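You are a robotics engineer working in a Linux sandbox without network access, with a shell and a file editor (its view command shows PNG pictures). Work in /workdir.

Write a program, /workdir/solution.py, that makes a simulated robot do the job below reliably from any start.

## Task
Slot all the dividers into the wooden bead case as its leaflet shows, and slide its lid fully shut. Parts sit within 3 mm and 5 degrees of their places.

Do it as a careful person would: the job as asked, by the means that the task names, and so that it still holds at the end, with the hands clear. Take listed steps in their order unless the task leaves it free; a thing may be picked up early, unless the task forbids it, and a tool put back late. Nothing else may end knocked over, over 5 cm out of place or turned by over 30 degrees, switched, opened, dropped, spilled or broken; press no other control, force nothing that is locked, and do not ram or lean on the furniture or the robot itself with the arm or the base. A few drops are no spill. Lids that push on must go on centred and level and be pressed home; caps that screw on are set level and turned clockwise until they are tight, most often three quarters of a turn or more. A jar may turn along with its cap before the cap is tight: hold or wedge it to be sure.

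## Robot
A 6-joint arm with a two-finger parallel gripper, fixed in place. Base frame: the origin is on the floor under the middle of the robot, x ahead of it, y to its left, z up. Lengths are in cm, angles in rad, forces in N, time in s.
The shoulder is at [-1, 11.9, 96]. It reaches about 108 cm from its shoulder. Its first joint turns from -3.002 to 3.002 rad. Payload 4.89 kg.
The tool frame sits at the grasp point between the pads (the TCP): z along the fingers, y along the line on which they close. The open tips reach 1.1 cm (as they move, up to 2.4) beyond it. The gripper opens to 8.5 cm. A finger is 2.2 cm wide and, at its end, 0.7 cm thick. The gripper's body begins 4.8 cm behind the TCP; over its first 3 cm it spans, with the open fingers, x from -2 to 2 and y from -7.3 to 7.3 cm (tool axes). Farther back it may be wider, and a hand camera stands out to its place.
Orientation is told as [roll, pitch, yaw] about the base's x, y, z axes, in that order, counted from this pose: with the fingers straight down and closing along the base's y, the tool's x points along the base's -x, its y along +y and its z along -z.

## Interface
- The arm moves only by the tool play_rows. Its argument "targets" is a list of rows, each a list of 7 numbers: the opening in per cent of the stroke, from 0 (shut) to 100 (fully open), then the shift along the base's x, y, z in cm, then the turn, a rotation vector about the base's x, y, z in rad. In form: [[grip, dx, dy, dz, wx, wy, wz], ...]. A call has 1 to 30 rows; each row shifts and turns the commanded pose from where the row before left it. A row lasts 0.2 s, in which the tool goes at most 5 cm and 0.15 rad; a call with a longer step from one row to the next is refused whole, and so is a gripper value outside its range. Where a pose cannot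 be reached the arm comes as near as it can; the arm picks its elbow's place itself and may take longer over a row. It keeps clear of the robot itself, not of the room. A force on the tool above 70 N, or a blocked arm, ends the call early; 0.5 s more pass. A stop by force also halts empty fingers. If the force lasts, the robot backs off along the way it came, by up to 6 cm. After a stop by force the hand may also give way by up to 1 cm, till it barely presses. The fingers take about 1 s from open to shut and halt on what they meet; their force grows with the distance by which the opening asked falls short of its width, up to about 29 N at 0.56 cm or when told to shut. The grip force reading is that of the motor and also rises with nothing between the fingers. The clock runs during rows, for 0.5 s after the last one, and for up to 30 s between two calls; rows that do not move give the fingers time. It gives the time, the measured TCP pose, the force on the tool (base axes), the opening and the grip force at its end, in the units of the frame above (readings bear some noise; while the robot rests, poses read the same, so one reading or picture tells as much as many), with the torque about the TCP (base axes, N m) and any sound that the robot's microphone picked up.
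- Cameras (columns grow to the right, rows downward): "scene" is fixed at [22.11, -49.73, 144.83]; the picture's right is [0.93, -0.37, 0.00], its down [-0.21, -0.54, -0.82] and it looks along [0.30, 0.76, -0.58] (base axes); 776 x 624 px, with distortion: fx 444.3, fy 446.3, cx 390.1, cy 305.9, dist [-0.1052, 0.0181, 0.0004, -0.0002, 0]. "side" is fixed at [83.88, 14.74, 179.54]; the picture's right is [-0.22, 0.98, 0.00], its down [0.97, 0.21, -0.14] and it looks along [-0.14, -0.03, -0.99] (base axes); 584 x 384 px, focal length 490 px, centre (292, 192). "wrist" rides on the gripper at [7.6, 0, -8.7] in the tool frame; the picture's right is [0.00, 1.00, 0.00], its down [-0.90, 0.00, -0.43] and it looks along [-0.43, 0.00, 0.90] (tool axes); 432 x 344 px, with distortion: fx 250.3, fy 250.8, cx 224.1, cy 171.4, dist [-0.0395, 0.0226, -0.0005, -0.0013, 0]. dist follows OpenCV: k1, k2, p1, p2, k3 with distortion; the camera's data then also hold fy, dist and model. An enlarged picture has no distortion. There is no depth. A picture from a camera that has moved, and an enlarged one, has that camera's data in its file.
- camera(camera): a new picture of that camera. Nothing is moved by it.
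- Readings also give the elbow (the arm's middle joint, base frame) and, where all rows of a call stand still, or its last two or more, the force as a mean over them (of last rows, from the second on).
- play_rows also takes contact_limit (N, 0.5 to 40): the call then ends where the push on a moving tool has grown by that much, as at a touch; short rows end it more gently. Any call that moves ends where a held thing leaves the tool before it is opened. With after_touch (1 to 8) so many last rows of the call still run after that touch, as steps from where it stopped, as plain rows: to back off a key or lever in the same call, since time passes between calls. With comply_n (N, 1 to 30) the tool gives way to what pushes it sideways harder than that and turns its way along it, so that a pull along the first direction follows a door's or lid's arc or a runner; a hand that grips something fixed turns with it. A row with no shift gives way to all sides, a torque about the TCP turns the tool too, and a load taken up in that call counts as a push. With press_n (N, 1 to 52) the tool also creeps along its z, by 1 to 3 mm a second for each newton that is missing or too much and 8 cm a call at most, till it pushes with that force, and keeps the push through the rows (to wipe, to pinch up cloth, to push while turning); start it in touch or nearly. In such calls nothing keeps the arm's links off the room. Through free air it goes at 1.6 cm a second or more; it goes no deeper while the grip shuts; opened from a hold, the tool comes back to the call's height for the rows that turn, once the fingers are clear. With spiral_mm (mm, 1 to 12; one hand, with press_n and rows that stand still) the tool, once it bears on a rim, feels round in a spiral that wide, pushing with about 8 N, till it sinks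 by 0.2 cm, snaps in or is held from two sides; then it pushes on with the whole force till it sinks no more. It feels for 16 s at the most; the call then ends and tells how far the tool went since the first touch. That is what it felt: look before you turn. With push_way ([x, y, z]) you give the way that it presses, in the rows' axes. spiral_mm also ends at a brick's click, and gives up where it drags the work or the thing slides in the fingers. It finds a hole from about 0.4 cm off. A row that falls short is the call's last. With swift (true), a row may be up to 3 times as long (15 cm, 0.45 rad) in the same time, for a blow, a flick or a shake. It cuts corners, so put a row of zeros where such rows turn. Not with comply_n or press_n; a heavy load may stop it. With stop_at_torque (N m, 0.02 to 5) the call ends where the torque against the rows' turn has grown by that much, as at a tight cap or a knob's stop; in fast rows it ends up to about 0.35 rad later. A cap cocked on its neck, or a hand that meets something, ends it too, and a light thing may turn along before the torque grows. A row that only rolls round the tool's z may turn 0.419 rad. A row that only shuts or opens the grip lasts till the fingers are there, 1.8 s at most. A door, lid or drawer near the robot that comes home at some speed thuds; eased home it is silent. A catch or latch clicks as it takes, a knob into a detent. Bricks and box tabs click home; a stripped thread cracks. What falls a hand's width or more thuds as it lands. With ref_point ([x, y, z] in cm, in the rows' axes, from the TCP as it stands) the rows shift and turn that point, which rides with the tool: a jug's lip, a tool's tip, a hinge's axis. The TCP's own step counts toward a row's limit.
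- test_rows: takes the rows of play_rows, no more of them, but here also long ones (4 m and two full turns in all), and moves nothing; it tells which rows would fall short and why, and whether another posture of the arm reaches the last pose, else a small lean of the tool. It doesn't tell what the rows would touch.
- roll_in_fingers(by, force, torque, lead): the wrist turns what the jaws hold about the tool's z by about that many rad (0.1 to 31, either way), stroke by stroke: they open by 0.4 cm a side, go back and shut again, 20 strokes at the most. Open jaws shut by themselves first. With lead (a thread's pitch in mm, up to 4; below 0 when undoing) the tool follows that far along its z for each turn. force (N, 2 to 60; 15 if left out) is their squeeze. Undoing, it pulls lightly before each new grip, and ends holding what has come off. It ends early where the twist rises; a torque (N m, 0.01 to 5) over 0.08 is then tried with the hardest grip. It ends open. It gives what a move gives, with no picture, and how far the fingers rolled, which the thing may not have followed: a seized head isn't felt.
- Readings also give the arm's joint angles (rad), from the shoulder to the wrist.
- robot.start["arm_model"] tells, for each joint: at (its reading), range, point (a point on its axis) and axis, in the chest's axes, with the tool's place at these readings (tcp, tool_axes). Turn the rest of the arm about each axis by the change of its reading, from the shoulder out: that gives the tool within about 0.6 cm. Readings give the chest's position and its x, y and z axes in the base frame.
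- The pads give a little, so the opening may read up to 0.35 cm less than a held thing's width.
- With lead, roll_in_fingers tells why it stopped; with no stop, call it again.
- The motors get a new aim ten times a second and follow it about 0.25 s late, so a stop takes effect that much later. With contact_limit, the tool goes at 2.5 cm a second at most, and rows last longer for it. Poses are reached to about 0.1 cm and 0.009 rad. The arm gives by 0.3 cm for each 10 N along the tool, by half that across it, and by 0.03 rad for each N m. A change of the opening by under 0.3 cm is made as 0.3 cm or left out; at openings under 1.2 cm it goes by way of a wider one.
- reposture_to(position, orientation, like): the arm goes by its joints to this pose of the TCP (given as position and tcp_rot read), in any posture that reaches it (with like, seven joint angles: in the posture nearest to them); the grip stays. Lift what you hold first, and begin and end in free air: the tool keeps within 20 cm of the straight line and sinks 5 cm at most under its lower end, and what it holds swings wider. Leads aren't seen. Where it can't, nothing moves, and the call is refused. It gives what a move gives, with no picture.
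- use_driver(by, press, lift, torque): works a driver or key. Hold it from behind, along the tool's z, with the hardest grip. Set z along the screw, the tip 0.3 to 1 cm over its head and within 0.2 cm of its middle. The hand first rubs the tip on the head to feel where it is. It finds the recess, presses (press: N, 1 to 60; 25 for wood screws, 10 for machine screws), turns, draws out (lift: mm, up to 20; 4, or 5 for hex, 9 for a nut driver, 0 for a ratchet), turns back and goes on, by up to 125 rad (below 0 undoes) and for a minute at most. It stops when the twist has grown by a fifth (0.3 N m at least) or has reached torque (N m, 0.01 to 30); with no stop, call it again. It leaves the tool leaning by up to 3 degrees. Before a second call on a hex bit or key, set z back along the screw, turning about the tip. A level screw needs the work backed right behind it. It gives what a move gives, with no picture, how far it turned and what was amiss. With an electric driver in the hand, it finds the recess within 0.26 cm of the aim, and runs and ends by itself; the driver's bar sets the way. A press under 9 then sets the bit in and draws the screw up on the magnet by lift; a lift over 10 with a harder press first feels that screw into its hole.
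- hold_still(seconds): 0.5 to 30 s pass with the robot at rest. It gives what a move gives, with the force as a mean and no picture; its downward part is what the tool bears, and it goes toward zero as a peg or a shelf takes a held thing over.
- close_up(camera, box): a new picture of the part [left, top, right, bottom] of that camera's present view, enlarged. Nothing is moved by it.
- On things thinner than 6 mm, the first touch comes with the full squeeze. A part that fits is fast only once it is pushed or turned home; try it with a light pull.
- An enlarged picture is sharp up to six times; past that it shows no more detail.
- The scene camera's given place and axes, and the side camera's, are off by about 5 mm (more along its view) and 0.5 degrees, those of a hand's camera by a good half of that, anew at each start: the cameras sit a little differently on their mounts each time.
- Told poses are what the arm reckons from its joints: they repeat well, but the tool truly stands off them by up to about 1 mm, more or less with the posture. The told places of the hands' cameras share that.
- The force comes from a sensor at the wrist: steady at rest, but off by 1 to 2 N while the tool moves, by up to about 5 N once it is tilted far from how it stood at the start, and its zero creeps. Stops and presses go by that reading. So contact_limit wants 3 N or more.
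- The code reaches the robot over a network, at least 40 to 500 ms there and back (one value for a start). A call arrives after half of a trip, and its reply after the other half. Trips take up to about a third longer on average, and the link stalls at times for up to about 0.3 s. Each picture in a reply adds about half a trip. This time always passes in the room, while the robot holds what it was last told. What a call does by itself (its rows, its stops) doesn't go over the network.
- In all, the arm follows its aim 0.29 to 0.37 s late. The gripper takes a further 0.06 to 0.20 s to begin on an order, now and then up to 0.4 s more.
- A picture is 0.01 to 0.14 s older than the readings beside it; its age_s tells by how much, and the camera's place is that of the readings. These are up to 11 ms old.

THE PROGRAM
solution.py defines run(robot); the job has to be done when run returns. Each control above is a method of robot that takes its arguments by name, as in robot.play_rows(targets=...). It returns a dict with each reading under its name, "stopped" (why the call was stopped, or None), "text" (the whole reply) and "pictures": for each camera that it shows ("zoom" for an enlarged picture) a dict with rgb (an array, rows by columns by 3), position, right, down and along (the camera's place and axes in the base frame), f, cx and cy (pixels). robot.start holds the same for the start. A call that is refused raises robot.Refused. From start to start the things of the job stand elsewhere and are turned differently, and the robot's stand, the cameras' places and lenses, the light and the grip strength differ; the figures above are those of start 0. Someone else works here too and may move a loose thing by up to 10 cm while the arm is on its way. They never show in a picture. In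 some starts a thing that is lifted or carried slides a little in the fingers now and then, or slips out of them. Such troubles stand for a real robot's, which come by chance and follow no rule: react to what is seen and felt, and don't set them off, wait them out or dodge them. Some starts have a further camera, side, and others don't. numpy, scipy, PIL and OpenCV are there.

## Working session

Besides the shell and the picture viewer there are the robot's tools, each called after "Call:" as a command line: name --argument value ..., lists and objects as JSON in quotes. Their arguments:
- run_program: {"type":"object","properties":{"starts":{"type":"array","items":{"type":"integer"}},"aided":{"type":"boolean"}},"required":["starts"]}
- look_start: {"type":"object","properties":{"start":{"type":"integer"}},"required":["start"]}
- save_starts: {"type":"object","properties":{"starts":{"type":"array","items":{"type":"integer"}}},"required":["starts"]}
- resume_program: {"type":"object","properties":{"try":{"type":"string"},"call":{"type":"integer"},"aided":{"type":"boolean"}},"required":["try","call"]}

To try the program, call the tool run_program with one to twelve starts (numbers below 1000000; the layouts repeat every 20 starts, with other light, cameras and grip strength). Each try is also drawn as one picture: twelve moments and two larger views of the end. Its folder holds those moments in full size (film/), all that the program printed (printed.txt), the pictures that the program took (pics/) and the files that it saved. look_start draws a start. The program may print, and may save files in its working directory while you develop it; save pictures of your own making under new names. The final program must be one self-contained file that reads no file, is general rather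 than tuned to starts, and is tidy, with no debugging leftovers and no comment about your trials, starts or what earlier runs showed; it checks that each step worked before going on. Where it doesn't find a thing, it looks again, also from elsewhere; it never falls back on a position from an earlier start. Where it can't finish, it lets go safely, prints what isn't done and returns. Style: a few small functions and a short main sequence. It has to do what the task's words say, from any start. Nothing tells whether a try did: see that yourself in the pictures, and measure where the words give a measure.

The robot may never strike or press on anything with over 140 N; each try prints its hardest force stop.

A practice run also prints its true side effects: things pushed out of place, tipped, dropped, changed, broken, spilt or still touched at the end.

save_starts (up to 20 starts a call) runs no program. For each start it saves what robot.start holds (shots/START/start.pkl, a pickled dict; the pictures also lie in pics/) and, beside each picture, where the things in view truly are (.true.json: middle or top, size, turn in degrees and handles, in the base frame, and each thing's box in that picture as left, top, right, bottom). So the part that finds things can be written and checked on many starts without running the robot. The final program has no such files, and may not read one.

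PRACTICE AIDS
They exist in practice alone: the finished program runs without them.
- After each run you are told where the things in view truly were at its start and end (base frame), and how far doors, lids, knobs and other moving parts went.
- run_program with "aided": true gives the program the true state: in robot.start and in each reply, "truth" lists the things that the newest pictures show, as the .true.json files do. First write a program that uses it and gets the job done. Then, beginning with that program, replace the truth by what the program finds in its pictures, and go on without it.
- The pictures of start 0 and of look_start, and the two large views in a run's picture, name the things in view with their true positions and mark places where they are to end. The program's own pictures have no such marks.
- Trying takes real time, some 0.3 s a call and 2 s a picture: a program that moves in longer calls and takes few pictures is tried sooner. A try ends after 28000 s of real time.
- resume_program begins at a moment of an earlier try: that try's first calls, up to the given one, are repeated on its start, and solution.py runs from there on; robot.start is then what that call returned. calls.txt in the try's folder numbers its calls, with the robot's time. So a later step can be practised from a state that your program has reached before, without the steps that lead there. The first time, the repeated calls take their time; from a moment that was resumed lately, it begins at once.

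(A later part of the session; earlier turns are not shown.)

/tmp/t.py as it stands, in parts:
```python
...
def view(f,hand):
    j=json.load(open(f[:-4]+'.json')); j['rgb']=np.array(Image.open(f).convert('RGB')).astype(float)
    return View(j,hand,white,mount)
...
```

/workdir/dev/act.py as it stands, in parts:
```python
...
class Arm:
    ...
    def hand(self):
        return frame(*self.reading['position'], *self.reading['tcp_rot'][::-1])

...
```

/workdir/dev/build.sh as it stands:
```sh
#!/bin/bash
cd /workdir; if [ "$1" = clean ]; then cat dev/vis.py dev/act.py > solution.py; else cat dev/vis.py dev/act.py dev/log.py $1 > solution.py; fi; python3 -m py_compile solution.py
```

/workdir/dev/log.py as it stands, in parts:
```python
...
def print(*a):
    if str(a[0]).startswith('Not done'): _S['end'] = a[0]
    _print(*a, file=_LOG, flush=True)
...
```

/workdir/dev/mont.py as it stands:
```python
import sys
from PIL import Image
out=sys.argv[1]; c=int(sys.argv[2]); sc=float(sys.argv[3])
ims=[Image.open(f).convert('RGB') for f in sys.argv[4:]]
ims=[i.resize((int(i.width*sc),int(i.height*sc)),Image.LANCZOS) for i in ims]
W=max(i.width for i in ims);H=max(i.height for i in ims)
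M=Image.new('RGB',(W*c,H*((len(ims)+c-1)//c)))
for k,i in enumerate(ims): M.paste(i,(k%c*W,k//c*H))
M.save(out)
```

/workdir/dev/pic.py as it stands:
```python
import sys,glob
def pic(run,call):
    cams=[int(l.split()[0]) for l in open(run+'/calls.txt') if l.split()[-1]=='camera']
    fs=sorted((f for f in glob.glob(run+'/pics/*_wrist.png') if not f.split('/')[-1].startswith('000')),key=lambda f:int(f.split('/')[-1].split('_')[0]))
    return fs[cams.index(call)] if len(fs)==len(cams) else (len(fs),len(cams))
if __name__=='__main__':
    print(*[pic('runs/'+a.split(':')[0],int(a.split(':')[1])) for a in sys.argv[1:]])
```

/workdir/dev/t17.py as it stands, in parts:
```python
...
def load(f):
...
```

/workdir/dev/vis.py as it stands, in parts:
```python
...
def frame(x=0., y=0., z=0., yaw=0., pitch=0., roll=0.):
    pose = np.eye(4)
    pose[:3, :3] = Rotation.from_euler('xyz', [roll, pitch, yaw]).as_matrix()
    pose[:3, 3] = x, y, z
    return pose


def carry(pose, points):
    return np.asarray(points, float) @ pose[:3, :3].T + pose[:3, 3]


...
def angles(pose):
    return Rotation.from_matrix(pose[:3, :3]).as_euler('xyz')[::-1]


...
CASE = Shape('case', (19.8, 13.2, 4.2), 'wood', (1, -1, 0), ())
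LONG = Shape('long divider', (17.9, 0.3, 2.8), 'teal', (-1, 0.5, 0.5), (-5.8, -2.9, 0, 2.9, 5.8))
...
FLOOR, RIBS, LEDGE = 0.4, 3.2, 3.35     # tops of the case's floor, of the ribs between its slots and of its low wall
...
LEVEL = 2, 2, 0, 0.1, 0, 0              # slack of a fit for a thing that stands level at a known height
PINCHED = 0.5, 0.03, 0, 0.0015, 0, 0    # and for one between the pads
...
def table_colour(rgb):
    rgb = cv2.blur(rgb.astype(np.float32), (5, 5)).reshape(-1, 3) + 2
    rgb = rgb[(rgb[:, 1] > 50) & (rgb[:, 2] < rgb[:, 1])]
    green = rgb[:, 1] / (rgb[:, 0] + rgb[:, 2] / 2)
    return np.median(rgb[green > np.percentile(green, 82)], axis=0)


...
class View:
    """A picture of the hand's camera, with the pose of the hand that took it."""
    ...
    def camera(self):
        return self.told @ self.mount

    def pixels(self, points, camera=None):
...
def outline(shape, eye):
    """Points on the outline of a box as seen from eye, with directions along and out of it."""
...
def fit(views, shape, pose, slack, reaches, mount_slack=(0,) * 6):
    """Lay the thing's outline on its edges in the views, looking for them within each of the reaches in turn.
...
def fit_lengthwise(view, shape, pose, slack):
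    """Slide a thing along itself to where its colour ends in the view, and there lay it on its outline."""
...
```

```bash
cd /workdir && cut -c1-210 runs/045_start314/log.txt; head -80 runs/044_start314/calls.txt | tr '\n' ';'
```

```text
> calibrate
  1 t1.8 n1 [38.79, -21.32, 109.28] [0.002, 0.0, 0.0] F [-0.2, 0.0, -0.2] gap 1.33 
  2 t3.1 n3 [48.0, -20.06, 113.03] [-0.004, -0.297, 0.0] F [0.4, 0.8, -1.7] gap 1.33 
  3 camera  CASE [61.6, 11.1] 0.0 0
  4 t5.6 n8 [47.96, 4.96, 113.05] [-0.007, -0.298, 0.0] F [0.5, -0.1, -1.0] gap 1.33 
  5 camera  CASE [61.6, 11.1] 0.0 0
  6 t8.1 n8 [47.97, 29.92, 113.03] [-0.007, -0.298, 0.0] F [0.4, 0.8, -1.2] gap 1.33 
  7 camera  CASE [61.6, 11.1] 0.0 0
    search [(2.9, [62.5, 10.5], 0), (1.64, [62.0, 30.5], 176), (1.41, [86.0, -3.0], 92)]
  8 t15.3 n16 [62.53, 10.39, 99.04] [0.002, 0.0, -0.002] F [-0.2, 0.3, -0.1] gap 1.33 
  9 camera  CASE [61.6, 11.1] 0.0 0
    fit case [61.87, 11.11, 73.9] [-0.4, 0.0, 0.0] d [-0.63, 0.61, -0.1] [-0.4, 0.0, 0.0] share 1.00 n [97, 50, 0] err 0.021
  10 t17.2 n5 [61.84, 11.02, 81.93] [0.0, 0.0, -0.002] F [-0.3, 0.0, 0.4] gap 0.0 
  11 t24.0 n30 [61.9, 10.98, 77.41] [0.0, 0.0, -0.002] F [0.0, 0.1, 0.1] gap 0.0 
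  12 t25.9 n14 [61.91, 10.98, 76.77] [0.0, 0.0, -0.002] F [0.0, 0.1, 0.1] gap 0.0 stopped in row 7: the force on the tool changed by
  13 t27.1 n2 [61.76, 11.11, 81.97] [0.0, -0.001, -0.002] F [-0.4, 0.6, -0.1] gap 1.29 
  14 t28.2 n2 [59.8, 11.16, 85.99] [0.002, -0.001, -0.002] F [0.3, 0.0, -0.5] gap 1.29 
  15 camera  CASE [61.6, 11.1] 0.0 0
  16 t31.1 n10 [62.2, 12.04, 90.99] [0.002, -0.002, 1.199] F [0.1, 0.5, -0.5] gap 1.29 
  17 camera  CASE [61.6, 11.1] 0.0 0
  18 t34.0 n10 [61.84, 11.1, 99.02] [-0.002, -0.004, 0.0] F [-0.2, 0.2, -0.9] gap 1.29 
  19 camera  CASE [61.6, 11.1] 0.0 0
  20 t36.8 n10 [62.18, 10.2, 91.01] [-0.003, 0.002, -1.199] F [-0.4, 0.6, 0.0] gap 1.29 
  21 camera  CASE [61.6, 11.1] 0.0 0
    fit case [61.49, 10.95, 73.99] [-1.0, 0.0, 0.0] d [-0.39, -0.16, 0.0] [-0.6, 0.0, 0.0] share 0.99 n [305, 287, 32] err 0.035 mount [0.07, -0.25, -0.26] [0.4, -0.4, 0.1]
    fit case [61.48, 11.04, 73.99] [175.4, 0.0, 0.0] d [0.39, 0.07, 0.0] [-4.2, 0.0, 0.0] share 0.84 n [231, 270, 0] err 0.325 mount [0.43, -0.24, -0.25] [3.7, -1.9, 0.1]
> fill_slot long divider
> take_divider long divider
> sight_rack long divider
> find_rack long divider
  22 t38.6 n3 [62.2, 10.21, 100.0] [-0.002, 0.0, -1.199] F [-0.6, 0.4, -0.7] gap 1.29 
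  23 t41.4 n10 [47.97, 30.04, 112.98] [-0.003, -0.304, 0.004] F [0.8, 0.5, -0.2] gap 1.29 
  24 camera  CASE [61.6, 11.1] 0.0 0
  25 t43.8 n8 [48.0, 5.07, 112.98] [0.002, -0.304, 0.002] F [0.7, 1.0, -0.5] gap 1.29 
  26 camera  CASE [61.6, 11.1] 0.0 0
  27 t46.3 n8 [47.99, -19.91, 113.02] [0.002, -0.304, 0.002] F [0.3, 0.9, -1.0] gap 1.29 
  28 camera  CASE [61.6, 11.1] 0.0 0
    search [(0.41, [65.0, 29.5], 0), (0.39, [65.5, 34.0], 0), (0.39, [64.5, 25.5], 0)]
  29 t52.4 n25 [67.02, 29.63, 98.95] [-0.005, 0.001, 0.0] F [0.2, 0.7, -0.1] gap 1.29 
  30 camera  CASE [61.6, 11.1] 0.0 0
    search [(0.98, [66.7, 29.8], 84), (0.92, [58.0, 30.5], 84), (0.06, [74.2, 21.7], 178)]
  31 t61.1 n16 [58.23, 32.7, 99.56] [-0.003, -0.003, 1.464] F [0.0, 0.8, 0.1] gap 1.29 
  32 camera  CASE [61.6, 11.1] 0.0 0
    search [(0.98, [66.6, 29.7], 84), (0.81, [57.9, 30.2], 84), (0.07, [74.1, 21.6], 178)]
    search [(0.91, [69.5, 29.3], 84), (0.88, [52.2, 30.8], 84), (0.86, [63.6, 30.2], 84)]
  33 t72.4 n6 [57.89, 29.21, 81.76] [0.0, -0.003, 1.464] F [-0.3, 0.4, -0.1] gap 1.29 
  34 camera  CASE [61.6, 11.1] 0.0 0 HELD long divider [1.58, 0.06, -5.76] yaw -95.0 tilt 0
    fit long divider [57.98, 30.7, 74.59] [84.3, 0.0, 0.0] d [0.17, 0.01, 0.0] [0.3, 0.0, 0.0] share 0.95 n [33, 6, 22] err 0.111
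    fit long divider [57.98, 30.64, 74.57] [86.8, 0.4, -7.4] d [0.1, 0.19, 0.0] [2.8, 0.0, 0.0] share 0.46 n [16, 0, 10] err 0.629
    fit long divider [58.01, 30.6, 74.56] [81.4, 0.3, 7.4] d [0.07, -0.22, 0.0] [-2.6, 0.0, 0.0] share 0.43 n [16, 0, 9] err 0.649
    fit long divider [57.98, 30.7, 74.59] [84.3, 0.0, 0.0] d [-0.0, 0.0, 0.0] [0.0, 0.0, 0.0] share 0.95 n [33, 6, 22] err 0.110
  35 t73.5 n1 [57.88, 29.35, 80.55] [-0.002, -0.004, 1.473] F [0.7, 0.7, -0.3] gap 1.29 
  36 t75.6 n7 [57.87, 29.34, 77.53] [-0.002, -0.004, 1.473] F [-0.3, 0.5, 0.0] gap 1.29 
  37 t77.0 n1 [57.86, 29.34, 77.52] [0.0, -0.004, 1.475] F [-0.7, 0.8, -0.1] gap 0.27 
  38 t78.8 n5 [57.85, 29.31, 79.55] [-0.002, -0.004, 1.473] F [0.1, 0.6, -0.5] gap 0.27 
< take_divider [1.36, 0.0, -2.94] [0.0, 0.0, 0.0]
> slot_in long divider
  39 t80.3 n23 [62.47, 29.39, 84.5] [0.003, 0.002, 1.44] F [-0.1, -0.1, -0.1] gap 0.0 stopped in row 5: the held thing left the tool; th
! TROUBLE in slot_in stopped in row 5: the held thing left the tool; the commanded pose is now the measured one
  40 t81.2 n1 [62.47, 29.4, 84.49] [0.0, 0.002, 1.438] F [0.0, 0.3, 0.0] gap 0.0 
Trying again: stopped in row 5: the held thing left the tool; the commanded pose is now the measured one
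> slot_in long divider
! TROUBLE in slot_in the long divider isn't held as it should be
  41 t82.2 n1 [62.47, 29.4, 84.49] [0.0, 0.002, 1.438] F [0.0, 0.0, -0.2] gap 0.0 
Trying again: the long divider isn't held as it should be
> slot_in long divider
! TROUBLE in slot_in the long divider isn't held as it should be
  42 t83.2 n1 [62.46, 29.4, 84.49] [0.0, 0.002, 1.438] F [0.0, -0.1, -0.3] gap 0.0 
Trying again: the long divider isn't held as it should be
> slot_in long divider
! TROUBLE in slot_in the long divider isn't held as it should be
  43 t84.2 n1 [62.46, 29.39, 84.49] [-0.005, -0.005, 1.439] F [-0.1, -0.2, -0.2] gap 0.0 
  44 t85.2 n1 [62.47, 29.39, 84.5] [0.0, 0.002, 1.438] F [-0.2, 0.3, 0.1] gap 0.0 
Not done: 2 of 2 dividers aren't in, and the lid isn't shut (the long divider isn't held as it should be).
  45 t86.2 n1 [62.47, 29.4, 84.5] [0.0, 0.002, 1.438] F [-0.1, 0.6, 0.2] gap 0.0 
Not done: 2 of 2 dividers aren't in, and the lid isn't shut (the long divider isn't held as it should be).
1 1.9 s play_rows;2 3.3 s play_rows;3 3.4 s camera;4 5.8 s play_rows;5 5.8 s camera;6 8.2 s play_rows;7 8.3 s camera;8 18.7 s play_rows;9 18.8 s camera;10 20.7 s play_rows;11 27.4 s play_rows;12 29.4 s play_rows;13 30.6 s play_rows;14 31.8 s play_rows;15 31.8 s camera;16 34.6 s play_rows;17 34.7 s camera;18 37.5 s play_rows;19 37.6 s camera;20 40.4 s play_rows;21 40.5 s camera;22 42.6 s play_rows;23 45.3 s play_rows;24 45.4 s camera;25 47.8 s play_rows;26 47.9 s camera;27 50.3 s play_rows;28 50.4 s camera;29 56.6 s play_rows;30 56.7 s camera;31 68.5 s play_rows;32 68.5 s camera;33 83.6 s play_rows;34 83.7 s camera;35 84.8 s play_rows;36 86.9 s play_rows;37 88.3 s play_rows;38 90.1 s play_rows;39 95.5 s play_rows;40 95.6 s camera;41 98.0 s play_rows;42 100.3 s play_rows;43 100.4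 s camera;44 101.6 s play_rows;45 101.6 s camera;46 103.7 s play_rows;47 105.4 s play_rows;48 105.5 s camera;49 106.6 s play_rows;50 109.3 s play_rows;51 111.7 s play_rows;52 113.6 s play_rows;53 113.7 s camera;54 114.8 s play_rows;55 116.1 s play_rows;56 117.9 s play_rows;57 119.1 s play_rows;58 119.2 s camera;59 121.5 s play_rows;60 123.9 s play_rows;61 124.0 s camera;62 125.2 s play_rows;63 125.3 s camera;64 127.3 s play_rows;65 129.1 s play_rows;66 129.2 s camera;67 130.2 s play_rows;68 131.2 s play_rows;69 132.1 s play_rows;70 134.9 s play_rows;71 137.2 s play_rows;72 139.2 s play_rows;73 139.2 s camera;74 140.3 s play_rows;75 141.6 s play_rows;76 143.4 s play_rows;77 144.6 s play_rows;78 144.7 s camera;79 147.0 s play_rows;80 149.5 s play_rows;
```

```bash
cd /workdir && sed -n 80,135p runs/044_start314/calls.txt | tr '\n' ';'; python3 dev/mont.py /tmp/m.png 3 1.2 $(python3 dev/pic.py 044_start314:48 044_start314:53 044_start314:58 044_start314:61 044_start314:73 044_start314:78)
```

```text
80 149.5 s play_rows;81 149.6 s camera;82 150.8 s play_rows;83 150.9 s camera;84 152.9 s play_rows;85 154.7 s play_rows;86 154.8 s camera;87 155.8 s play_rows;88 156.8 s play_rows;89 159.5 s play_rows;90 161.9 s play_rows;91 163.8 s play_rows;92 163.9 s camera;93 165.9 s play_rows;94 166.8 s play_rows;95 168.7 s play_rows;96 170.1 s play_rows;97 173.6 s play_rows;98 174.8 s play_rows;99 176.3 s play_rows;100 178.0 s play_rows;101 178.9 s play_rows;102 181.9 s play_rows;103 182.9 s play_rows;104 188.8 s play_rows;105 188.9 s camera;106 197.8 s play_rows;107 197.9 s camera;108 215.4 s play_rows;109 215.4 s camera;110 216.6 s play_rows;111 218.8 s play_rows;112 220.1 s play_rows;113 221.9 s play_rows;114 227.3 s play_rows;115 227.4 s camera;116 229.8 s play_rows;117 232.1 s play_rows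;118 232.2 s camera;119 233.4 s play_rows;120 233.5 s camera;121 235.8 s play_rows;122 237.6 s play_rows;123 237.7 s camera;124 238.8 s play_rows;125 239.7 s play_rows;126 240.7 s play_rows;127 241.6 s play_rows;128 242.6 s play_rows;129 245.3 s play_rows;130 247.7 s play_rows;131 249.7 s play_rows;132 249.7 s camera;133 250.8 s play_rows;134 251.7 s play_rows;135 253.1 s play_rows;
```

View /tmp/m.png

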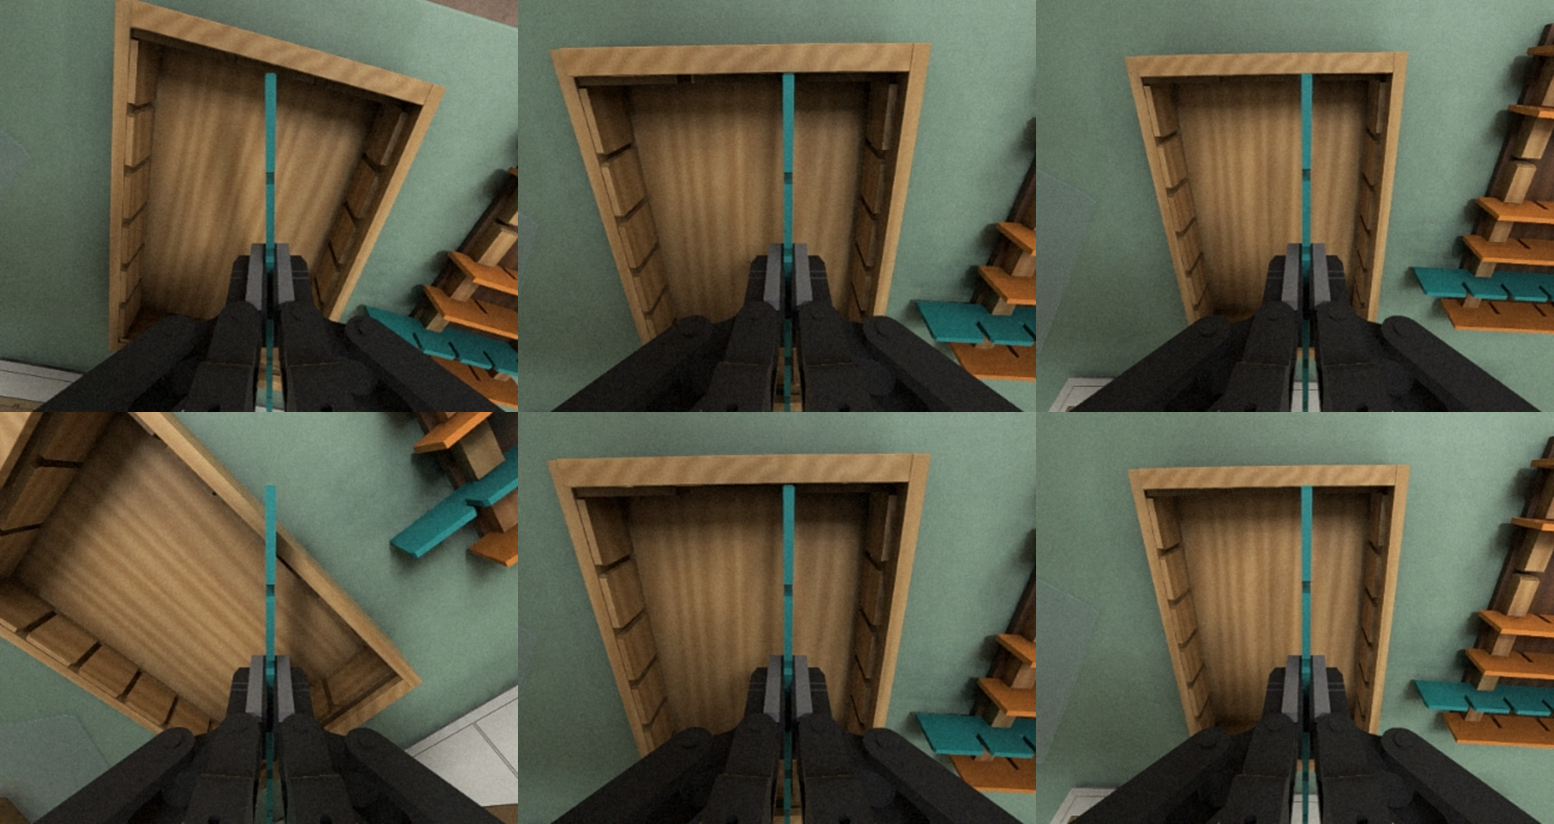

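```bash
cd /workdir && cat > dev/inj_two.py <<'E'
SLOTS = SLOTS[:2]
def shut_lid(bench): pass
_persist = persist
def persist(bench, tries, step, *a): return _persist(bench, min(tries, 4) if step is not fill_slot else 5, step, *a)
E
dev/build.sh dev/inj_two.py
```

```text
(no output)
```

Call:
run_program --starts '[314]' --aided true

```text
start 314: the program ran to its end; ended at 433 s after 267 calls; force stops 0; side effects: none; picture: runs/046_start314/film.png
truly, at the start (base frame, cm): wooden bead case middle [61.6, 11.1, 76.1], turned 0.0 degrees; long divider middle [58.0, 30.8, 76.0], turned -95.0 degrees; long divider middle [66.9, 30.0, 76.0], turned -95.0 degrees; short divider middle [52.0, 31.3, 76.0], turned -95.0 degrees; short divider middle [55.0, 31.1, 76.0], turned -95.0 degrees; short divider middle [61.0, 30.5, 76.0], turned -95.0 degrees; short divider middle [64.0, 30.3, 76.0], turned -95.0 degrees; short divider middle [69.9, 29.8, 76.0], turned -95.0 degrees; sliding lid middle [64.5, -11.7, 74.9], turned -34.0 degrees; pink melon bead middle [60.1, -41.0, 75.8], turned -90.0 degrees
truly, at the end (base frame, cm): wooden bead case middle [51.6, 9.1, 76.1], turned 22.0 degrees; long divider middle [60.8, -29.5, 74.1], turned 102.0 degrees; long divider middle [66.8, 30.0, 76.0], turned -95.0 degrees; short divider middle [51.9, 31.4, 76.0], turned -95.0 degrees; short divider middle [54.9, 31.1, 76.0], turned -95.0 degrees; short divider middle [60.9, 30.5, 76.0], turned -95.0 degrees; short divider middle [63.9, 30.3, 76.0], turned -95.0 degrees; short divider middle [69.8, 29.7, 76.0], turned -95.0 degrees; sliding lid middle [64.5, -11.7, 74.9], turned -34.0 degrees; pink melon bead middle [60.1, -41.0, 75.8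], turned -90.0 degrees; gold spacer bead middle [65.3, -41.0, 75.4], turned -90.0 degrees; sample stand middle [77.1, -30.5, 82.3], turned -70.0 degrees; purple round bead middle [70.5, -41.0, 75.7], turned -90.0 degrees; pin board middle [67.9, -41.0, 74.7], turned -90.0 degrees; yellow round bead middle [75.7, -41.0, 75.7], turned -90.0 degrees; bare pen middle [71.1, -54.0, 82.2], turned -90.0 degrees
Not done: 2 of 2 dividers aren't in, and the lid isn't shut (stopped in row 10: the held thing left the tool; the commanded pose is now the measured one).
14 troubles
```

```bash
cd /workdir && awk '/> slot_in/{f=1} f{print; n++} n>125{exit}' runs/046_start314/log.txt | cut -c1-190; grep -E "TROUBLE" runs/046_start314/log.txt | cut -c1-120
```

```text
> slot_in long divider
  39 t84.3 n23 [60.0, 13.02, 84.35] [0.0, -0.005, -0.017] F [-0.4, -0.1, -0.5] gap 0.27 
  40 camera  CASE [61.6, 11.1] 0.0 0 HELD long divider [1.39, 0.1, -1.76] yaw 179.0 tilt 1
    fit case [61.45, 10.95, 73.99] [-1.2, 0.0, 0.0] d [-0.03, -0.01, 0.0] [0.0, 0.0, 0.0] share 1.00 n [77, 50, 0] err 0.032
> true_up long divider
  41 t86.7 n7 [65.05, 13.33, 83.63] [0.003, -0.002, -0.801] F [0.2, 0.6, 0.1] gap 0.27 
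  42 t89.0 n12 [65.1, 13.37, 81.3] [0.004, -0.007, -0.801] F [0.2, 0.4, 0.9] gap 0.27 stopped in row 9: the force on the tool changed by
  43 camera  CASE [61.6, 11.1] 0.0 0 HELD long divider [1.17, 0.1, -1.71] yaw 134.0 tilt 0
    fit long divider [66.06, 12.46, 78.19] [-46.0, 0.0, 0.2] d [-0.03, 0.04, -0.0] [-0.1, 0.0, 0.0] share 0.92 n [20, 6, 22] err 0.218
  44 t90.3 n2 [65.1, 13.33, 82.24] [0.004, -0.007, -0.799] F [0.5, 0.5, -0.9] gap 0.27 
< true_up [1.31, 0.04, -3.12] [-0.1, 0.4, -0.0]
  45 camera  CASE [61.6, 11.1] 0.0 0 HELD long divider [1.14, 0.13, -1.65] yaw 134.0 tilt 0
    fit long divider [66.08, 12.46, 79.13] [-46.0, 0.0, 0.2] d [-0.02, 0.05, -0.0] [-0.1, 0.0, 0.0] share 0.92 n [20, 6, 22] err 0.203
NOTCH long divider [2.6999999999999997] 0.35
  46 t92.4 n6 [60.2, 13.1, 83.79] [-0.005, 0.0, -0.272] F [0.7, 0.5, -0.6] gap 0.27 
  47 t94.2 n5 [60.16, 13.08, 81.93] [-0.005, 0.0, -0.274] F [0.1, 0.6, 0.2] gap 0.27 
  48 camera  CASE [61.6, 11.1] 0.0 0 HELD long divider [1.24, 0.17, -1.73] yaw 164.0 tilt 0
    fit long divider [61.37, 12.81, 78.81] [-15.9, 0.4, -0.3] d [-0.07, 0.04, 0.0] [-0.1, 0.0, 0.0] share 0.96 n [22, 6, 22] err 0.202
    fit case [61.46, 10.97, 73.99] [-1.2, 0.0, 0.0] d [0.0, 0.03, 0.0] [-0.0, 0.0, 0.0] share 0.98 n [68, 48, 0] err 0.047
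  49 t95.3 n1 [60.16, 13.08, 81.93] [-0.005, 0.0, -0.274] F [0.1, 0.3, -0.1] gap 0.27 
  50 t96.2 n1 [60.3, 13.09, 81.92] [-0.005, 0.0, -0.265] F [-0.2, 0.2, 0.2] gap 0.27 
  51 t97.2 n1 [60.29, 13.09, 81.92] [-0.002, -0.012, -0.265] F [0.6, 1.1, 0.5] gap 0.27 
  52 t99.9 n10 [60.21, 12.88, 80.75] [-0.002, 0.0, -0.164] F [0.1, 0.4, 0.2] gap 0.27 
  53 t102.3 n10 [60.27, 12.87, 80.31] [-0.002, -0.004, -0.164] F [-0.1, 0.3, 0.4] gap 0.27 stopped in row 9: the force on the tool changed by
  54 t104.3 n6 [60.19, 12.81, 80.32] [-0.002, -0.004, -0.016] F [-0.4, 0.5, -0.4] gap 0.27 
  55 camera  CASE [61.5, 11.1] 0.0 0 HELD long divider [1.3, 0.11, -1.72] yaw 179.0 tilt 0
    fit long divider [61.4, 12.83, 77.21] [-1.1, 0.2, -0.1] d [-0.09, -0.03, 0.0] [-0.0, 0.0, 0.0] share 0.91 n [21, 6, 22] err 0.268
    fit case [61.42, 10.93, 73.99] [-1.1, 0.0, 0.0] d [-0.04, -0.04, 0.0] [0.1, 0.0, 0.0] share 0.98 n [64, 48, 0] err 0.045
  56 t105.3 n1 [60.19, 12.82, 80.32] [-0.002, -0.004, -0.014] F [-0.1, 0.5, -0.1] gap 0.27 
  57 t106.7 n3 [60.19, 12.82, 79.85] [-0.002, -0.009, -0.014] F [-1.1, 0.7, 1.7] gap 0.27 
  58 t108.5 n15 [60.19, 12.8, 79.2] [-0.002, -0.009, -0.014] F [-0.2, 0.3, -1.7] gap 0.27 stopped in row 6: the force on the tool changed by
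! TROUBLE in slot_in the long divider stopped 1.7 cm above the floor
  59 t110.5 n6 [60.19, 12.83, 84.53] [0.0, 0.005, -0.016] F [0.2, 0.0, -2.4] gap 0.27 
Trying again: the long divider stopped 1.7 cm above the floor
> slot_in long divider
  60 t111.6 n2 [60.02, 12.9, 84.41] [0.0, 0.005, -0.016] F [-0.3, 0.7, -2.1] gap 0.27 
  61 camera  CASE [61.3, 11.2] 0.0 3 HELD long divider [1.29, 0.12, -1.5] yaw 179.0 tilt 5
    fit case [60.83, 10.94, 73.99] [-0.9, 0.0, 0.0] d [-0.59, -0.0, 0.0] [0.2, 0.0, 0.0] share 0.37 n [0, 48, 0] err 0.646
> find_case
  62 t113.5 n5 [61.4, 10.95, 96.02] [0.003, 0.002, 0.002] F [-0.5, 1.0, -2.4] gap 0.27 
  63 camera  CASE [62.7, 9.3] 1.0 3 HELD long divider [1.3, 0.14, -1.52] yaw -180.0 tilt 6
    search [(2.36, [58.9, -0.1], 92), (2.34, [61.9, -3.6], 176), (2.24, [67.4, -4.6], 176)]
    fit case [61.46, 10.93, 73.99] [0.1, 0.0, 0.0] d [0.04, 0.0, 0.0] [1.2, 0.0, 0.0] share 0.38 n [0, 50, 0] err 0.638
    fit case [58.14, 0.5, 73.99] [-89.8, 0.0, 0.0] d [-0.6, -0.76, 0.0] [-1.8, 0.0, 0.0] share 0.44 n [50, 47, 4] err 0.578
    fit case [61.51, -3.42, 73.99] [0.5, 0.0, 0.0] d [-0.42, 0.12, 0.0] [4.5, 0.0, 0.0] share 0.51 n [50, 49, 6] err 0.519
    fit case [67.41, -3.38, 73.99] [0.5, 0.0, 0.0] d [-0.09, 1.19, 0.0] [4.5, 0.0, 0.0] share 0.27 n [50, 0, 0] err 0.733
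    fit case [58.12, 5.93, 73.99] [-89.8, 0.0, 0.0] d [-0.01, -0.3, 0.0] [-1.8, 0.0, 0.0] share 0.25 n [50, 0, 0] err 0.756
  64 t116.3 n3 [57.4, 10.97, 104.03] [0.002, 0.0, 0.002] F [-0.5, 0.3, -0.7] gap 0.27  heard: thud
  65 camera  CASE [60.4, 8.0] 15.0 0 HELD long divider [1.3, 0.12, -1.53] yaw -180.0 tilt 6
    search [(2.29, [59.9, 7.9], 12), (1.59, [61.4, 29.9], 176), (0.68, [88.4, -7.1], 148)]
    fit case [61.55, 10.74, 73.99] [-14.2, 0.0, 0.0] d [0.13, -0.19, 0.0] [-13.1, 0.0, 0.0] share 0.13 n [2, 4, 16] err 0.880
    fit case [60.25, 7.79, 73.99] [14.0, 0.0, 0.0] d [0.3, -0.21, 0.0] [2.0, 0.0, 0.0] share 1.00 n [91, 50, 0] err 0.022
    fit case [60.84, 32.19, 73.99] [-6.0, 0.0, 0.0] d [-0.74, 2.21, 0.0] [-2.0, 0.0, 0.0] share 0.30 n [23, 27, 13] err 0.803
    fit case [88.91, -8.66, 73.99] [-30.5, 0.0, 0.0] d [1.26, -1.09, 0.0] [1.5, 0.0, 0.0] share 0.66 n [39, 6, 9] err 0.403
    fit case [87.83, -4.11, 73.99] [59.4, 0.0, 0.0] d [-0.09, -1.06, 0.0] [-4.6, 0.0, 0.0] share 0.73 n [3, 50, 10] err 0.359
  66 t119.8 n7 [58.36, 9.32, 84.45] [0.005, 0.003, 0.248] F [0.3, 0.8, 0.0] gap 0.27 
> true_up long divider
  67 t122.1 n7 [63.13, 10.84, 84.0] [-0.002, -0.005, -0.538] F [-0.1, 0.0, -0.4] gap 0.27 
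  68 t124.6 n12 [63.2, 10.82, 81.34] [-0.002, -0.007, -0.537] F [-0.1, 0.2, 1.0] gap 0.27 stopped in row 9: the force on the tool changed by
  69 camera  CASE [60.4, 8.0] 15.0 0 HELD long divider [1.2, 0.12, -1.75] yaw 149.0 tilt 0
    fit long divider [64.33, 10.22, 78.19] [-30.9, -0.0, -0.1] d [0.0, 0.03, 0.0] [-0.1, 0.0, -0.0] share 0.96 n [24, 6, 22] err 0.185
  70 t125.8 n2 [63.14, 10.87, 82.32] [-0.002, -0.005, -0.538] F [0.1, 0.2, 0.3] gap 0.27 
< true_up [1.26, 0.07, -3.16] [-0.2, 0.4, -0.0]
  71 camera  CASE [60.4, 8.0] 15.0 0 HELD long divider [1.28, 0.11, -1.73] yaw 149.0 tilt 0
    fit long divider [64.28, 10.25, 79.17] [-31.0, 0.1, -0.1] d [-0.02, -0.01, -0.0] [-0.0, 0.0, -0.0] share 0.94 n [23, 6, 22] err 0.179
NOTCH long divider [2.6999999999999997] 0.43
  72 t128.0 n6 [58.45, 9.56, 83.86] [0.0, 0.0, -0.005] F [0.2, 0.3, -0.2] gap 0.27 
  73 t129.7 n5 [58.48, 9.59, 81.99] [0.0, 0.0, -0.007] F [0.0, 0.4, -0.1] gap 0.27 
  74 camera  CASE [60.4, 8.0] 15.0 0 HELD long divider [1.32, 0.12, -1.79] yaw 180.0 tilt 0
    fit long divider [59.71, 9.62, 78.83] [-0.6, 0.4, -0.0] d [-0.08, -0.03, 0.0] [-0.0, 0.0, 0.0] share 0.94 n [23, 6, 22] err 0.218
    fit case [60.28, 7.82, 73.99] [14.0, 0.0, 0.0] d [0.03, 0.03, 0.0] [-0.1, 0.0, 0.0] share 0.98 n [68, 48, 0] err 0.051
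  75 t130.8 n1 [58.51, 9.64, 81.98] [0.0, 0.0, -0.007] F [0.3, 0.0, -0.5] gap 0.27 
  76 t131.8 n1 [58.52, 9.63, 81.98] [0.005, -0.007, -0.007] F [0.0, -0.2, -0.5] gap 0.27 
  77 t134.5 n10 [58.46, 9.42, 80.85] [0.007, -0.005, 0.107] F [0.2, 0.2, -0.6] gap 0.27 
  78 t137.3 n10 [58.47, 9.5, 80.04] [0.007, -0.002, 0.107] F [0.2, 0.4, 2.1] gap 0.27 
  79 t139.2 n6 [58.55, 9.35, 80.05] [0.004, 0.0, 0.245] F [-0.6, 0.8, -1.9] gap 0.27 
  80 camera  CASE [60.7, 8.1] 22.0 0 HELD long divider [1.32, 0.13, -1.85] yaw -166.0 tilt 3
    fit long divider [59.69, 9.72, 76.89] [13.8, 0.4, 0.2] d [-0.18, 0.03, 0.0] [-0.1, 0.0, -0.0] share 0.94 n [23, 6, 22] err 0.203
    fit case [60.55, 7.92, 73.99] [21.2, 0.0, 0.0] d [0.28, 0.03, 0.0] [7.2, 0.0, 0.0] share 0.99 n [60, 49, 0] err 0.047
  81 t140.5 n2 [58.7, 9.23, 80.07] [0.003, 0.0, 0.37] F [-0.6, 0.7, -0.6] gap 0.3 
  82 t141.5 n1 [58.73, 9.17, 80.03] [0.007, -0.005, 0.377] F [-0.6, 1.2, -0.7] gap 0.3 
  83 t142.4 n1 [58.73, 9.18, 80.03] [-0.002, -0.005, 0.377] F [-0.1, 0.9, 0.3] gap 0.3 
  84 t143.4 n1 [58.73, 9.18, 80.03] [-0.002, -0.005, 0.377] F [-0.1, 1.0, 2.7] gap 0.3 
! TROUBLE in slot_in the long divider has caught on top of its slots
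  85 t145.1 n5 [58.72, 9.16, 84.39] [0.003, 0.002, 0.377] F [0.3, -0.1, -0.4] gap 0.27 
Trying again: the long divider has caught on top of its slots
> slot_in long divider
  86 t146.3 n2 [58.5, 9.09, 84.28] [0.003, 0.002, 0.368] F [0.3, 0.2, -0.7] gap 0.27 
  87 camera  CASE [60.9, 8.3] 30.0 0 HELD long divider [1.34, 0.13, -1.78] yaw -159.0 tilt 3
    fit case [60.76, 8.12, 73.99] [29.5, 0.0, 0.0] d [0.27, 0.11, 0.0] [8.3, 0.0, 0.0] share 1.00 n [75, 50, 0] err 0.038
> true_up long divider
  88 t148.2 n5 [62.77, 11.8, 83.8] [0.002, -0.005, -0.265] F [0.3, 0.1, -0.9] gap 0.27 
  89 t150.8 n12 [62.74, 11.83, 81.28] [0.003, -0.009, -0.265] F [0.8, 0.4, 0.3] gap 0.27 stopped in row 10: the force on the tool changed b
  90 camera  CASE [60.9, 8.3] 30.0 0 HELD long divider [1.26, 0.1, -1.69] yaw 165.0 tilt 0
    fit long divider [63.98, 11.53, 78.19] [-15.3, -0.0, 0.2] d [-0.01, -0.04, 0.0] [0.0, 0.0, -0.0] share 0.96 n [22, 6, 22] err 0.142
  91 t152.1 n2 [62.72, 11.81, 82.27] [0.004, -0.01, -0.274] F [0.5, -0.2, -0.5] gap 0.27 
< true_up [1.25, 0.03, -3.1] [-0.2, 0.5, -0.0]
  92 camera  CASE [60.9, 8.3] 30.0 0 HELD long divider [1.27, 0.14, -1.68] yaw 164.0 tilt 0
    fit long divider [64.0, 11.54, 79.18] [-15.9, -0.1, 0.2] d [-0.02, 0.05, 0.0] [-0.1, 0.0, -0.0] share 1.00 n [24, 6, 22] err 0.111
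NOTCH long divider [2.6999999999999997] 0.36
  93 t154.1 n6 [58.63, 9.4, 83.8] [-0.003, -0.004, 0.26] F [0.5, 1.1, 0.0] gap 0.27 
  94 t155.9 n5 [58.62, 9.42, 81.88] [0.0, -0.01, 0.26] F [-0.2, 0.7, -0.3] gap 0.27 
  95 camera  CASE [60.9, 8.3] 30.0 0 HELD long divider [1.32, 0.04, -1.69] yaw -165.0 tilt 0
    fit long divider [59.82, 9.78, 78.79] [14.7, -0.1, 0.0] d [-0.08, 0.01, 0.0] [-0.1, 0.0, 0.0] share 0.94 n [21, 6, 22] err 0.208
    fit case [60.75, 8.13, 73.99] [29.4, 0.0, 0.0] d [-0.0, 0.01, 0.0] [-0.0, 0.0, 0.0] share 0.98 n [68, 48, 0] err 0.058
  96 t157.0 n1 [58.61, 9.42, 81.88] [0.0, -0.01, 0.26] F [-0.1, 0.5, -0.6] gap 0.27 
  97 t157.9 n1 [58.61, 9.42, 81.88] [0.0, -0.01, 0.26] F [-0.2, 0.5, -0.8] gap 0.27 
  98 t158.9 n1 [58.61, 9.42, 81.88] [0.0, -0.01, 0.269] F [-0.3, 0.9, -0.5] gap 0.27 
  99 t161.7 n10 [58.7, 9.2, 80.78] [0.002, -0.01, 0.372] F [0.2, 1.3, -0.4] gap 0.27 
  100 t163.8 n10 [58.66, 9.2, 80.28] [0.002, -0.009, 0.372] F [0.0, 0.7, -0.3] gap 0.27 stopped in row 8: the force on the tool changed by
  101 t165.8 n6 [58.82, 9.18, 80.31] [-0.003, -0.011, 0.518] F [0.1, 0.9, -0.5] gap 0.27 
  102 camera  CASE [60.9, 8.3] 30.0 0 HELD long divider [1.36, 0.05, -1.72] yaw -150.0 tilt 0
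    fit long divider [59.74, 9.79, 77.22] [29.4, -0.1, -0.2] d [-0.2, 0.04, 0.0] [-0.1, 0.0, -0.0] share 1.00 n [26, 6, 22] err 0.147
    fit case [60.74, 8.13, 73.99] [29.4, 0.0, 0.0] d [-0.0, 0.01, 0.0] [0.0, 0.0, 0.0] share 0.97 n [63, 48, 0] err 0.160
  103 t166.8 n1 [58.92, 9.19, 80.32] [-0.003, -0.011, 0.518] F [-0.8, 0.2, -0.6] gap 0.27 
  104 t168.2 n3 [58.93, 9.23, 79.74] [-0.003, -0.01, 0.52] F [-0.3, 0.9, -0.6] gap 0.3 
  105 t170.9 n15 [58.96, 9.23, 78.27] [-0.003, -0.011, 0.519] F [0.1, 0.2, 0.4] gap 0.3 stopped in row 11: the force on the tool changed b
! TROUBLE in slot_in the long divider stopped 0.8 cm above the floor
  106 t173.3 n7 [58.89, 9.24, 84.49] [0.002, -0.002, 0.519] F [-0.2, 0.1, -0.2] gap 0.0 stopped in row 7: the held thing left the tool; th
Trying again: the long divider stopped 0.8 cm above the floor
> slot_in long divider
! TROUBLE in slot_in the long divider isn't held as it should be
  107 t174.3 n1 [58.89, 9.24, 84.48] [0.002, -0.002, 0.519] F [0.0, -0.1, -0.4] gap 0.0 
  108 t175.3 n1 [58.89, 9.24, 84.48] [0.002, -0.002, 0.519] F [-0.1, -0.1, -0.4] gap 0.0 
Trying again: the long divider isn't held as it should be
> fill_slot long divider
! TROUBLE in slot_in the long divider stopped 1.7 cm above the floor
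! TROUBLE in slot_in the long divider has caught on top of its slots
! TROUBLE in slot_in the long divider stopped 0.8 cm above the floor
! TROUBLE in slot_in the long divider isn't held as it should be
! TROUBLE in slot_in stopped in row 4: the held thing left the tool; the commanded pose is now the measured one
! TROUBLE in slot_in the long divider isn't held as it should be
! TROUBLE in slot_in the long divider isn't held as it should be
! TROUBLE in slot_in the long divider isn't held as it should be
! TROUBLE in find_case the case is not in sight
! TROUBLE in find_case the case is not in sight
! TROUBLE in slot_in the long divider has caught on top of its slots
! TROUBLE in slot_in the long divider has caught on top of its slots
! TROUBLE in stand_up stopped in row 15: the held thing left the tool; the commanded pose is now the measured one
! TROUBLE in stand_up stopped in row 10: the held thing left the tool; the commanded pose is now the measured one
```

```bash
cd /workdir && cat > /tmp/c.py <<'E'
import sys; sys.path.insert(0,'dev')
from pic import pic
import cv2, numpy as np
run='runs/'+sys.argv[1]; out=[]
for c in map(int,sys.argv[2:]):
    im=cv2.imread(pic(run,c)); crop=im[40:90,200:250]
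    b=cv2.resize(crop,None,fx=6,fy=6,interpolation=cv2.INTER_NEAREST); cv2.putText(b,str(c),(5,20),0,0.7,(255,255,255),2); out.append(b)
    rgb=im[50:72,223:228,::-1].astype(float).mean(1); print(c,(rgb@(-1,.5,.5)).round().astype(int).tolist())
while len(out)%4: out.append(out[0]*0)
cv2.imwrite('/tmp/m.png',np.vstack([np.hstack(out[i:i+4]) for i in range(0,len(out),4)]))
E
python3 /tmp/c.py 046_start314 43 45 48 55 69 71 74 80 90 92 95 102
```

```text
43 [11, 12, 12, 13, 12, 11, 10, 11, 15, 25, 43, 62, 77, 86, 90, 90, 87, 86, 86, 84, 86, 87]
45 [14, 13, 12, 12, 11, 12, 13, 12, 15, 26, 45, 63, 79, 88, 92, 92, 88, 85, 84, 83, 85, 85]
48 [-56, -54, -47, -36, -23, -16, -13, -11, -1, 19, 42, 61, 76, 84, 89, 88, 85, 83, 80, 78, 77, 78]
55 [-50, -50, -51, -50, -50, -49, -48, -43, -29, -8, 20, 43, 62, 76, 82, 83, 79, 76, 74, 74, 74, 74]
69 [13, 13, 10, 11, 12, 12, 12, 11, 15, 26, 43, 59, 72, 80, 84, 83, 78, 75, 74, 75, 75, 75]
71 [11, 12, 12, 12, 13, 12, 11, 11, 15, 26, 44, 62, 75, 82, 87, 86, 83, 80, 77, 77, 76, 78]
74 [-63, -60, -53, -40, -26, -16, -13, -11, -3, 17, 41, 61, 77, 88, 92, 91, 89, 83, 81, 83, 84, 83]
80 [-50, -49, -48, -47, -47, -46, -45, -42, -31, -10, 11, 24, 32, 37, 47, 57, 68, 72, 74, 73, 71, 69]
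90 [9, 8, 10, 8, 9, 9, 10, 11, 17, 31, 50, 65, 76, 84, 88, 87, 85, 80, 78, 77, 76, 75]
92 [10, 10, 10, 9, 9, 9, 9, 11, 15, 28, 47, 61, 75, 83, 87, 86, 82, 78, 78, 77, 76, 76]
95 [-27, -21, -18, -16, -14, -16, -15, -10, 1, 19, 37, 51, 64, 73, 78, 76, 74, 72, 72, 71, 70, 70]
102 [-51, -50, -50, -50, -48, -41, -26, -11, 3, 14, 26, 38, 52, 61, 67, 69, 70, 69, 70, 69, 70, 70]
```

View /tmp/m.png

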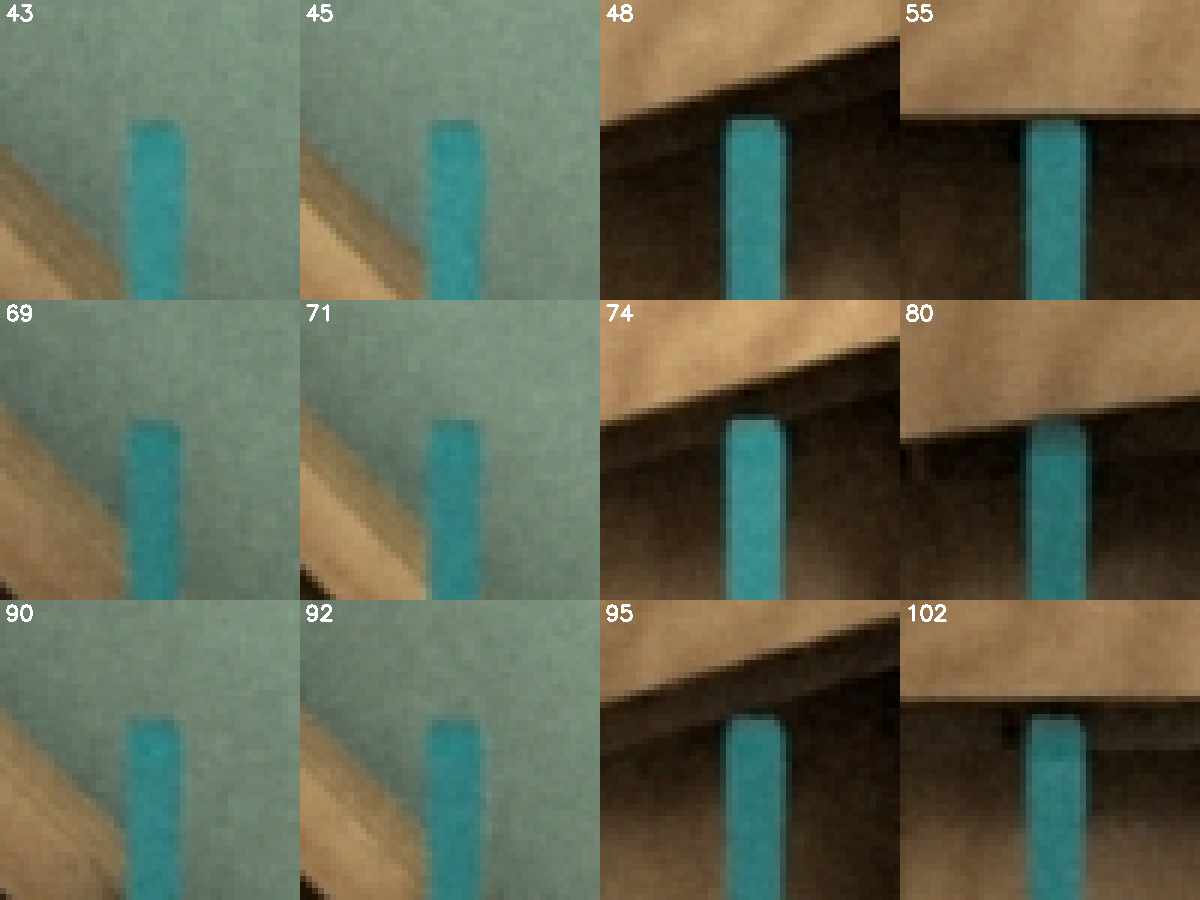

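```bash
cd /workdir && cat > dev/replay.py <<'E'
import sys, json, re
sys.path.insert(0, '/workdir/dev')
exec(open('/workdir/dev/vis.py').read()); exec(open('/workdir/dev/act.py').read())
from pic import pic
def picture(run, call):
    f = pic(run, call); d = json.load(open(f[:-4] + '.json')); d['rgb'] = cv2.imread(f)[..., ::-1]; return d
def hand_at(run, call):
    last = None
    for l in open(run + '/log.txt'):
        m = re.match(r'  (\d+) t\S+ n\d+ (\[.*?\]) (\[.*?\])', l)
        if m and int(m[1]) < call: last = m
    return frame(*json.loads(last[2]), *json.loads(last[3])[::-1])
def white_of(run): return table_colour(np.vstack([picture(run, c)['rgb'] for c in (3, 5, 7)]))
def view_of(run, call, white, mount=np.eye(4)): return View(picture(run, call), hand_at(run, call), white, mount)
def draw(view, items, scale=4):
    im = cv2.resize(np.uint8(np.clip(view.rgb[..., ::-1] / 255 * 1.3, 0, 1) ** 0.6 * 255), None, fx=scale, fy=scale, interpolation=cv2.INTER_CUBIC)
    for pts, col in items:
        for p in view.pixels(pts): cv2.circle(im, tuple((p * scale - 0.5).round().astype(int).tolist()), 1, col, -1)
    return im
def P(T): return f'{T[:3,3].round(3).tolist()} {np.degrees(angles(T)).round(2).tolist()}'
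E
cat > /tmp/o.py <<'E'
exec(open('/workdir/dev/replay.py').read())
run='runs/046_start314'; w=white_of(run); print(w, {k:v for k,v in picture(run,55).items() if k!='rgb'})
vs=[view_of(run,c,w) for c in (15,17,19,21)]
f=fit(vs,CASE,frame(61.87,11.11,73.99,-0.007),LEVEL,(1.5,1,.6,.3,.2),(0.4,0.4,0.4,0.008,0.008,0.008)); print(P(f.pose),P(f.mount))
v=view_of(run,55,w,f.mount); c=fit([v],CASE,f.pose,LEVEL,(1,.5,.2)); print(P(c.pose),c.share,c.counts,c.error)
d=fit_lengthwise(v,LONG,v.hand@frame(1.3,0.04,-3.12),PINCHED); print(P(inv(c.pose)@d.pose))
eye=carry(inv(c.pose),v.camera[:3,3])
items=[(carry(c.pose,outline(CASE,eye)[0]),(0,0,255)),(carry(d.pose,outline(LONG,carry(inv(d.pose),v.camera[:3,3]))[0]),(0,255,255))]
items.append((carry(c.pose,[(x,y+s,RIBS) for x in (-9,-8.8,-8.6) for y in (1.9,-1.9) for s in (-.2,.2)]),(255,255,255)))
items.append((carry(c.pose,[(x+s,y,RIBS) for y in (-6,-5.7,5.7,6) for x in (-5.8,-2.9,0,2.9) for s in (-.2,.2)]),(255,255,255)))
cv2.imwrite('/tmp/m.png',draw(v,items)[100:1100,50:1500])
E
python3 /tmp/o.py
```

```text
[109.      129.76001 110.28   ] {'position': [52.5, 12.89, 88.87], 'right': [0.0153, 0.9999, -0.0011], 'down': [0.9008, -0.0133, 0.4339], 'along': [0.4339, -0.0076, -0.9009], 'f': 250.3, 'cx': 224.1, 'cy': 171.4, 'fy': 250.8, 'dist': [-0.0395, 0.0226, -0.0005, -0.0013, 0], 'model': 'radial', 'age_s': 0.03}
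[61.481, 10.952, 73.99] [-1.18, 0.0, 0.0] [0.129, -0.268, -0.263] [0.56, -0.6, 0.05]
[61.421, 10.933, 73.99] [-1.08, 0.0, 0.0] 0.9824561403508771 [64. 48.  0.] 0.044882816464041665
[-0.048, 1.913, 3.215] [0.09, -0.23, -0.11]
```

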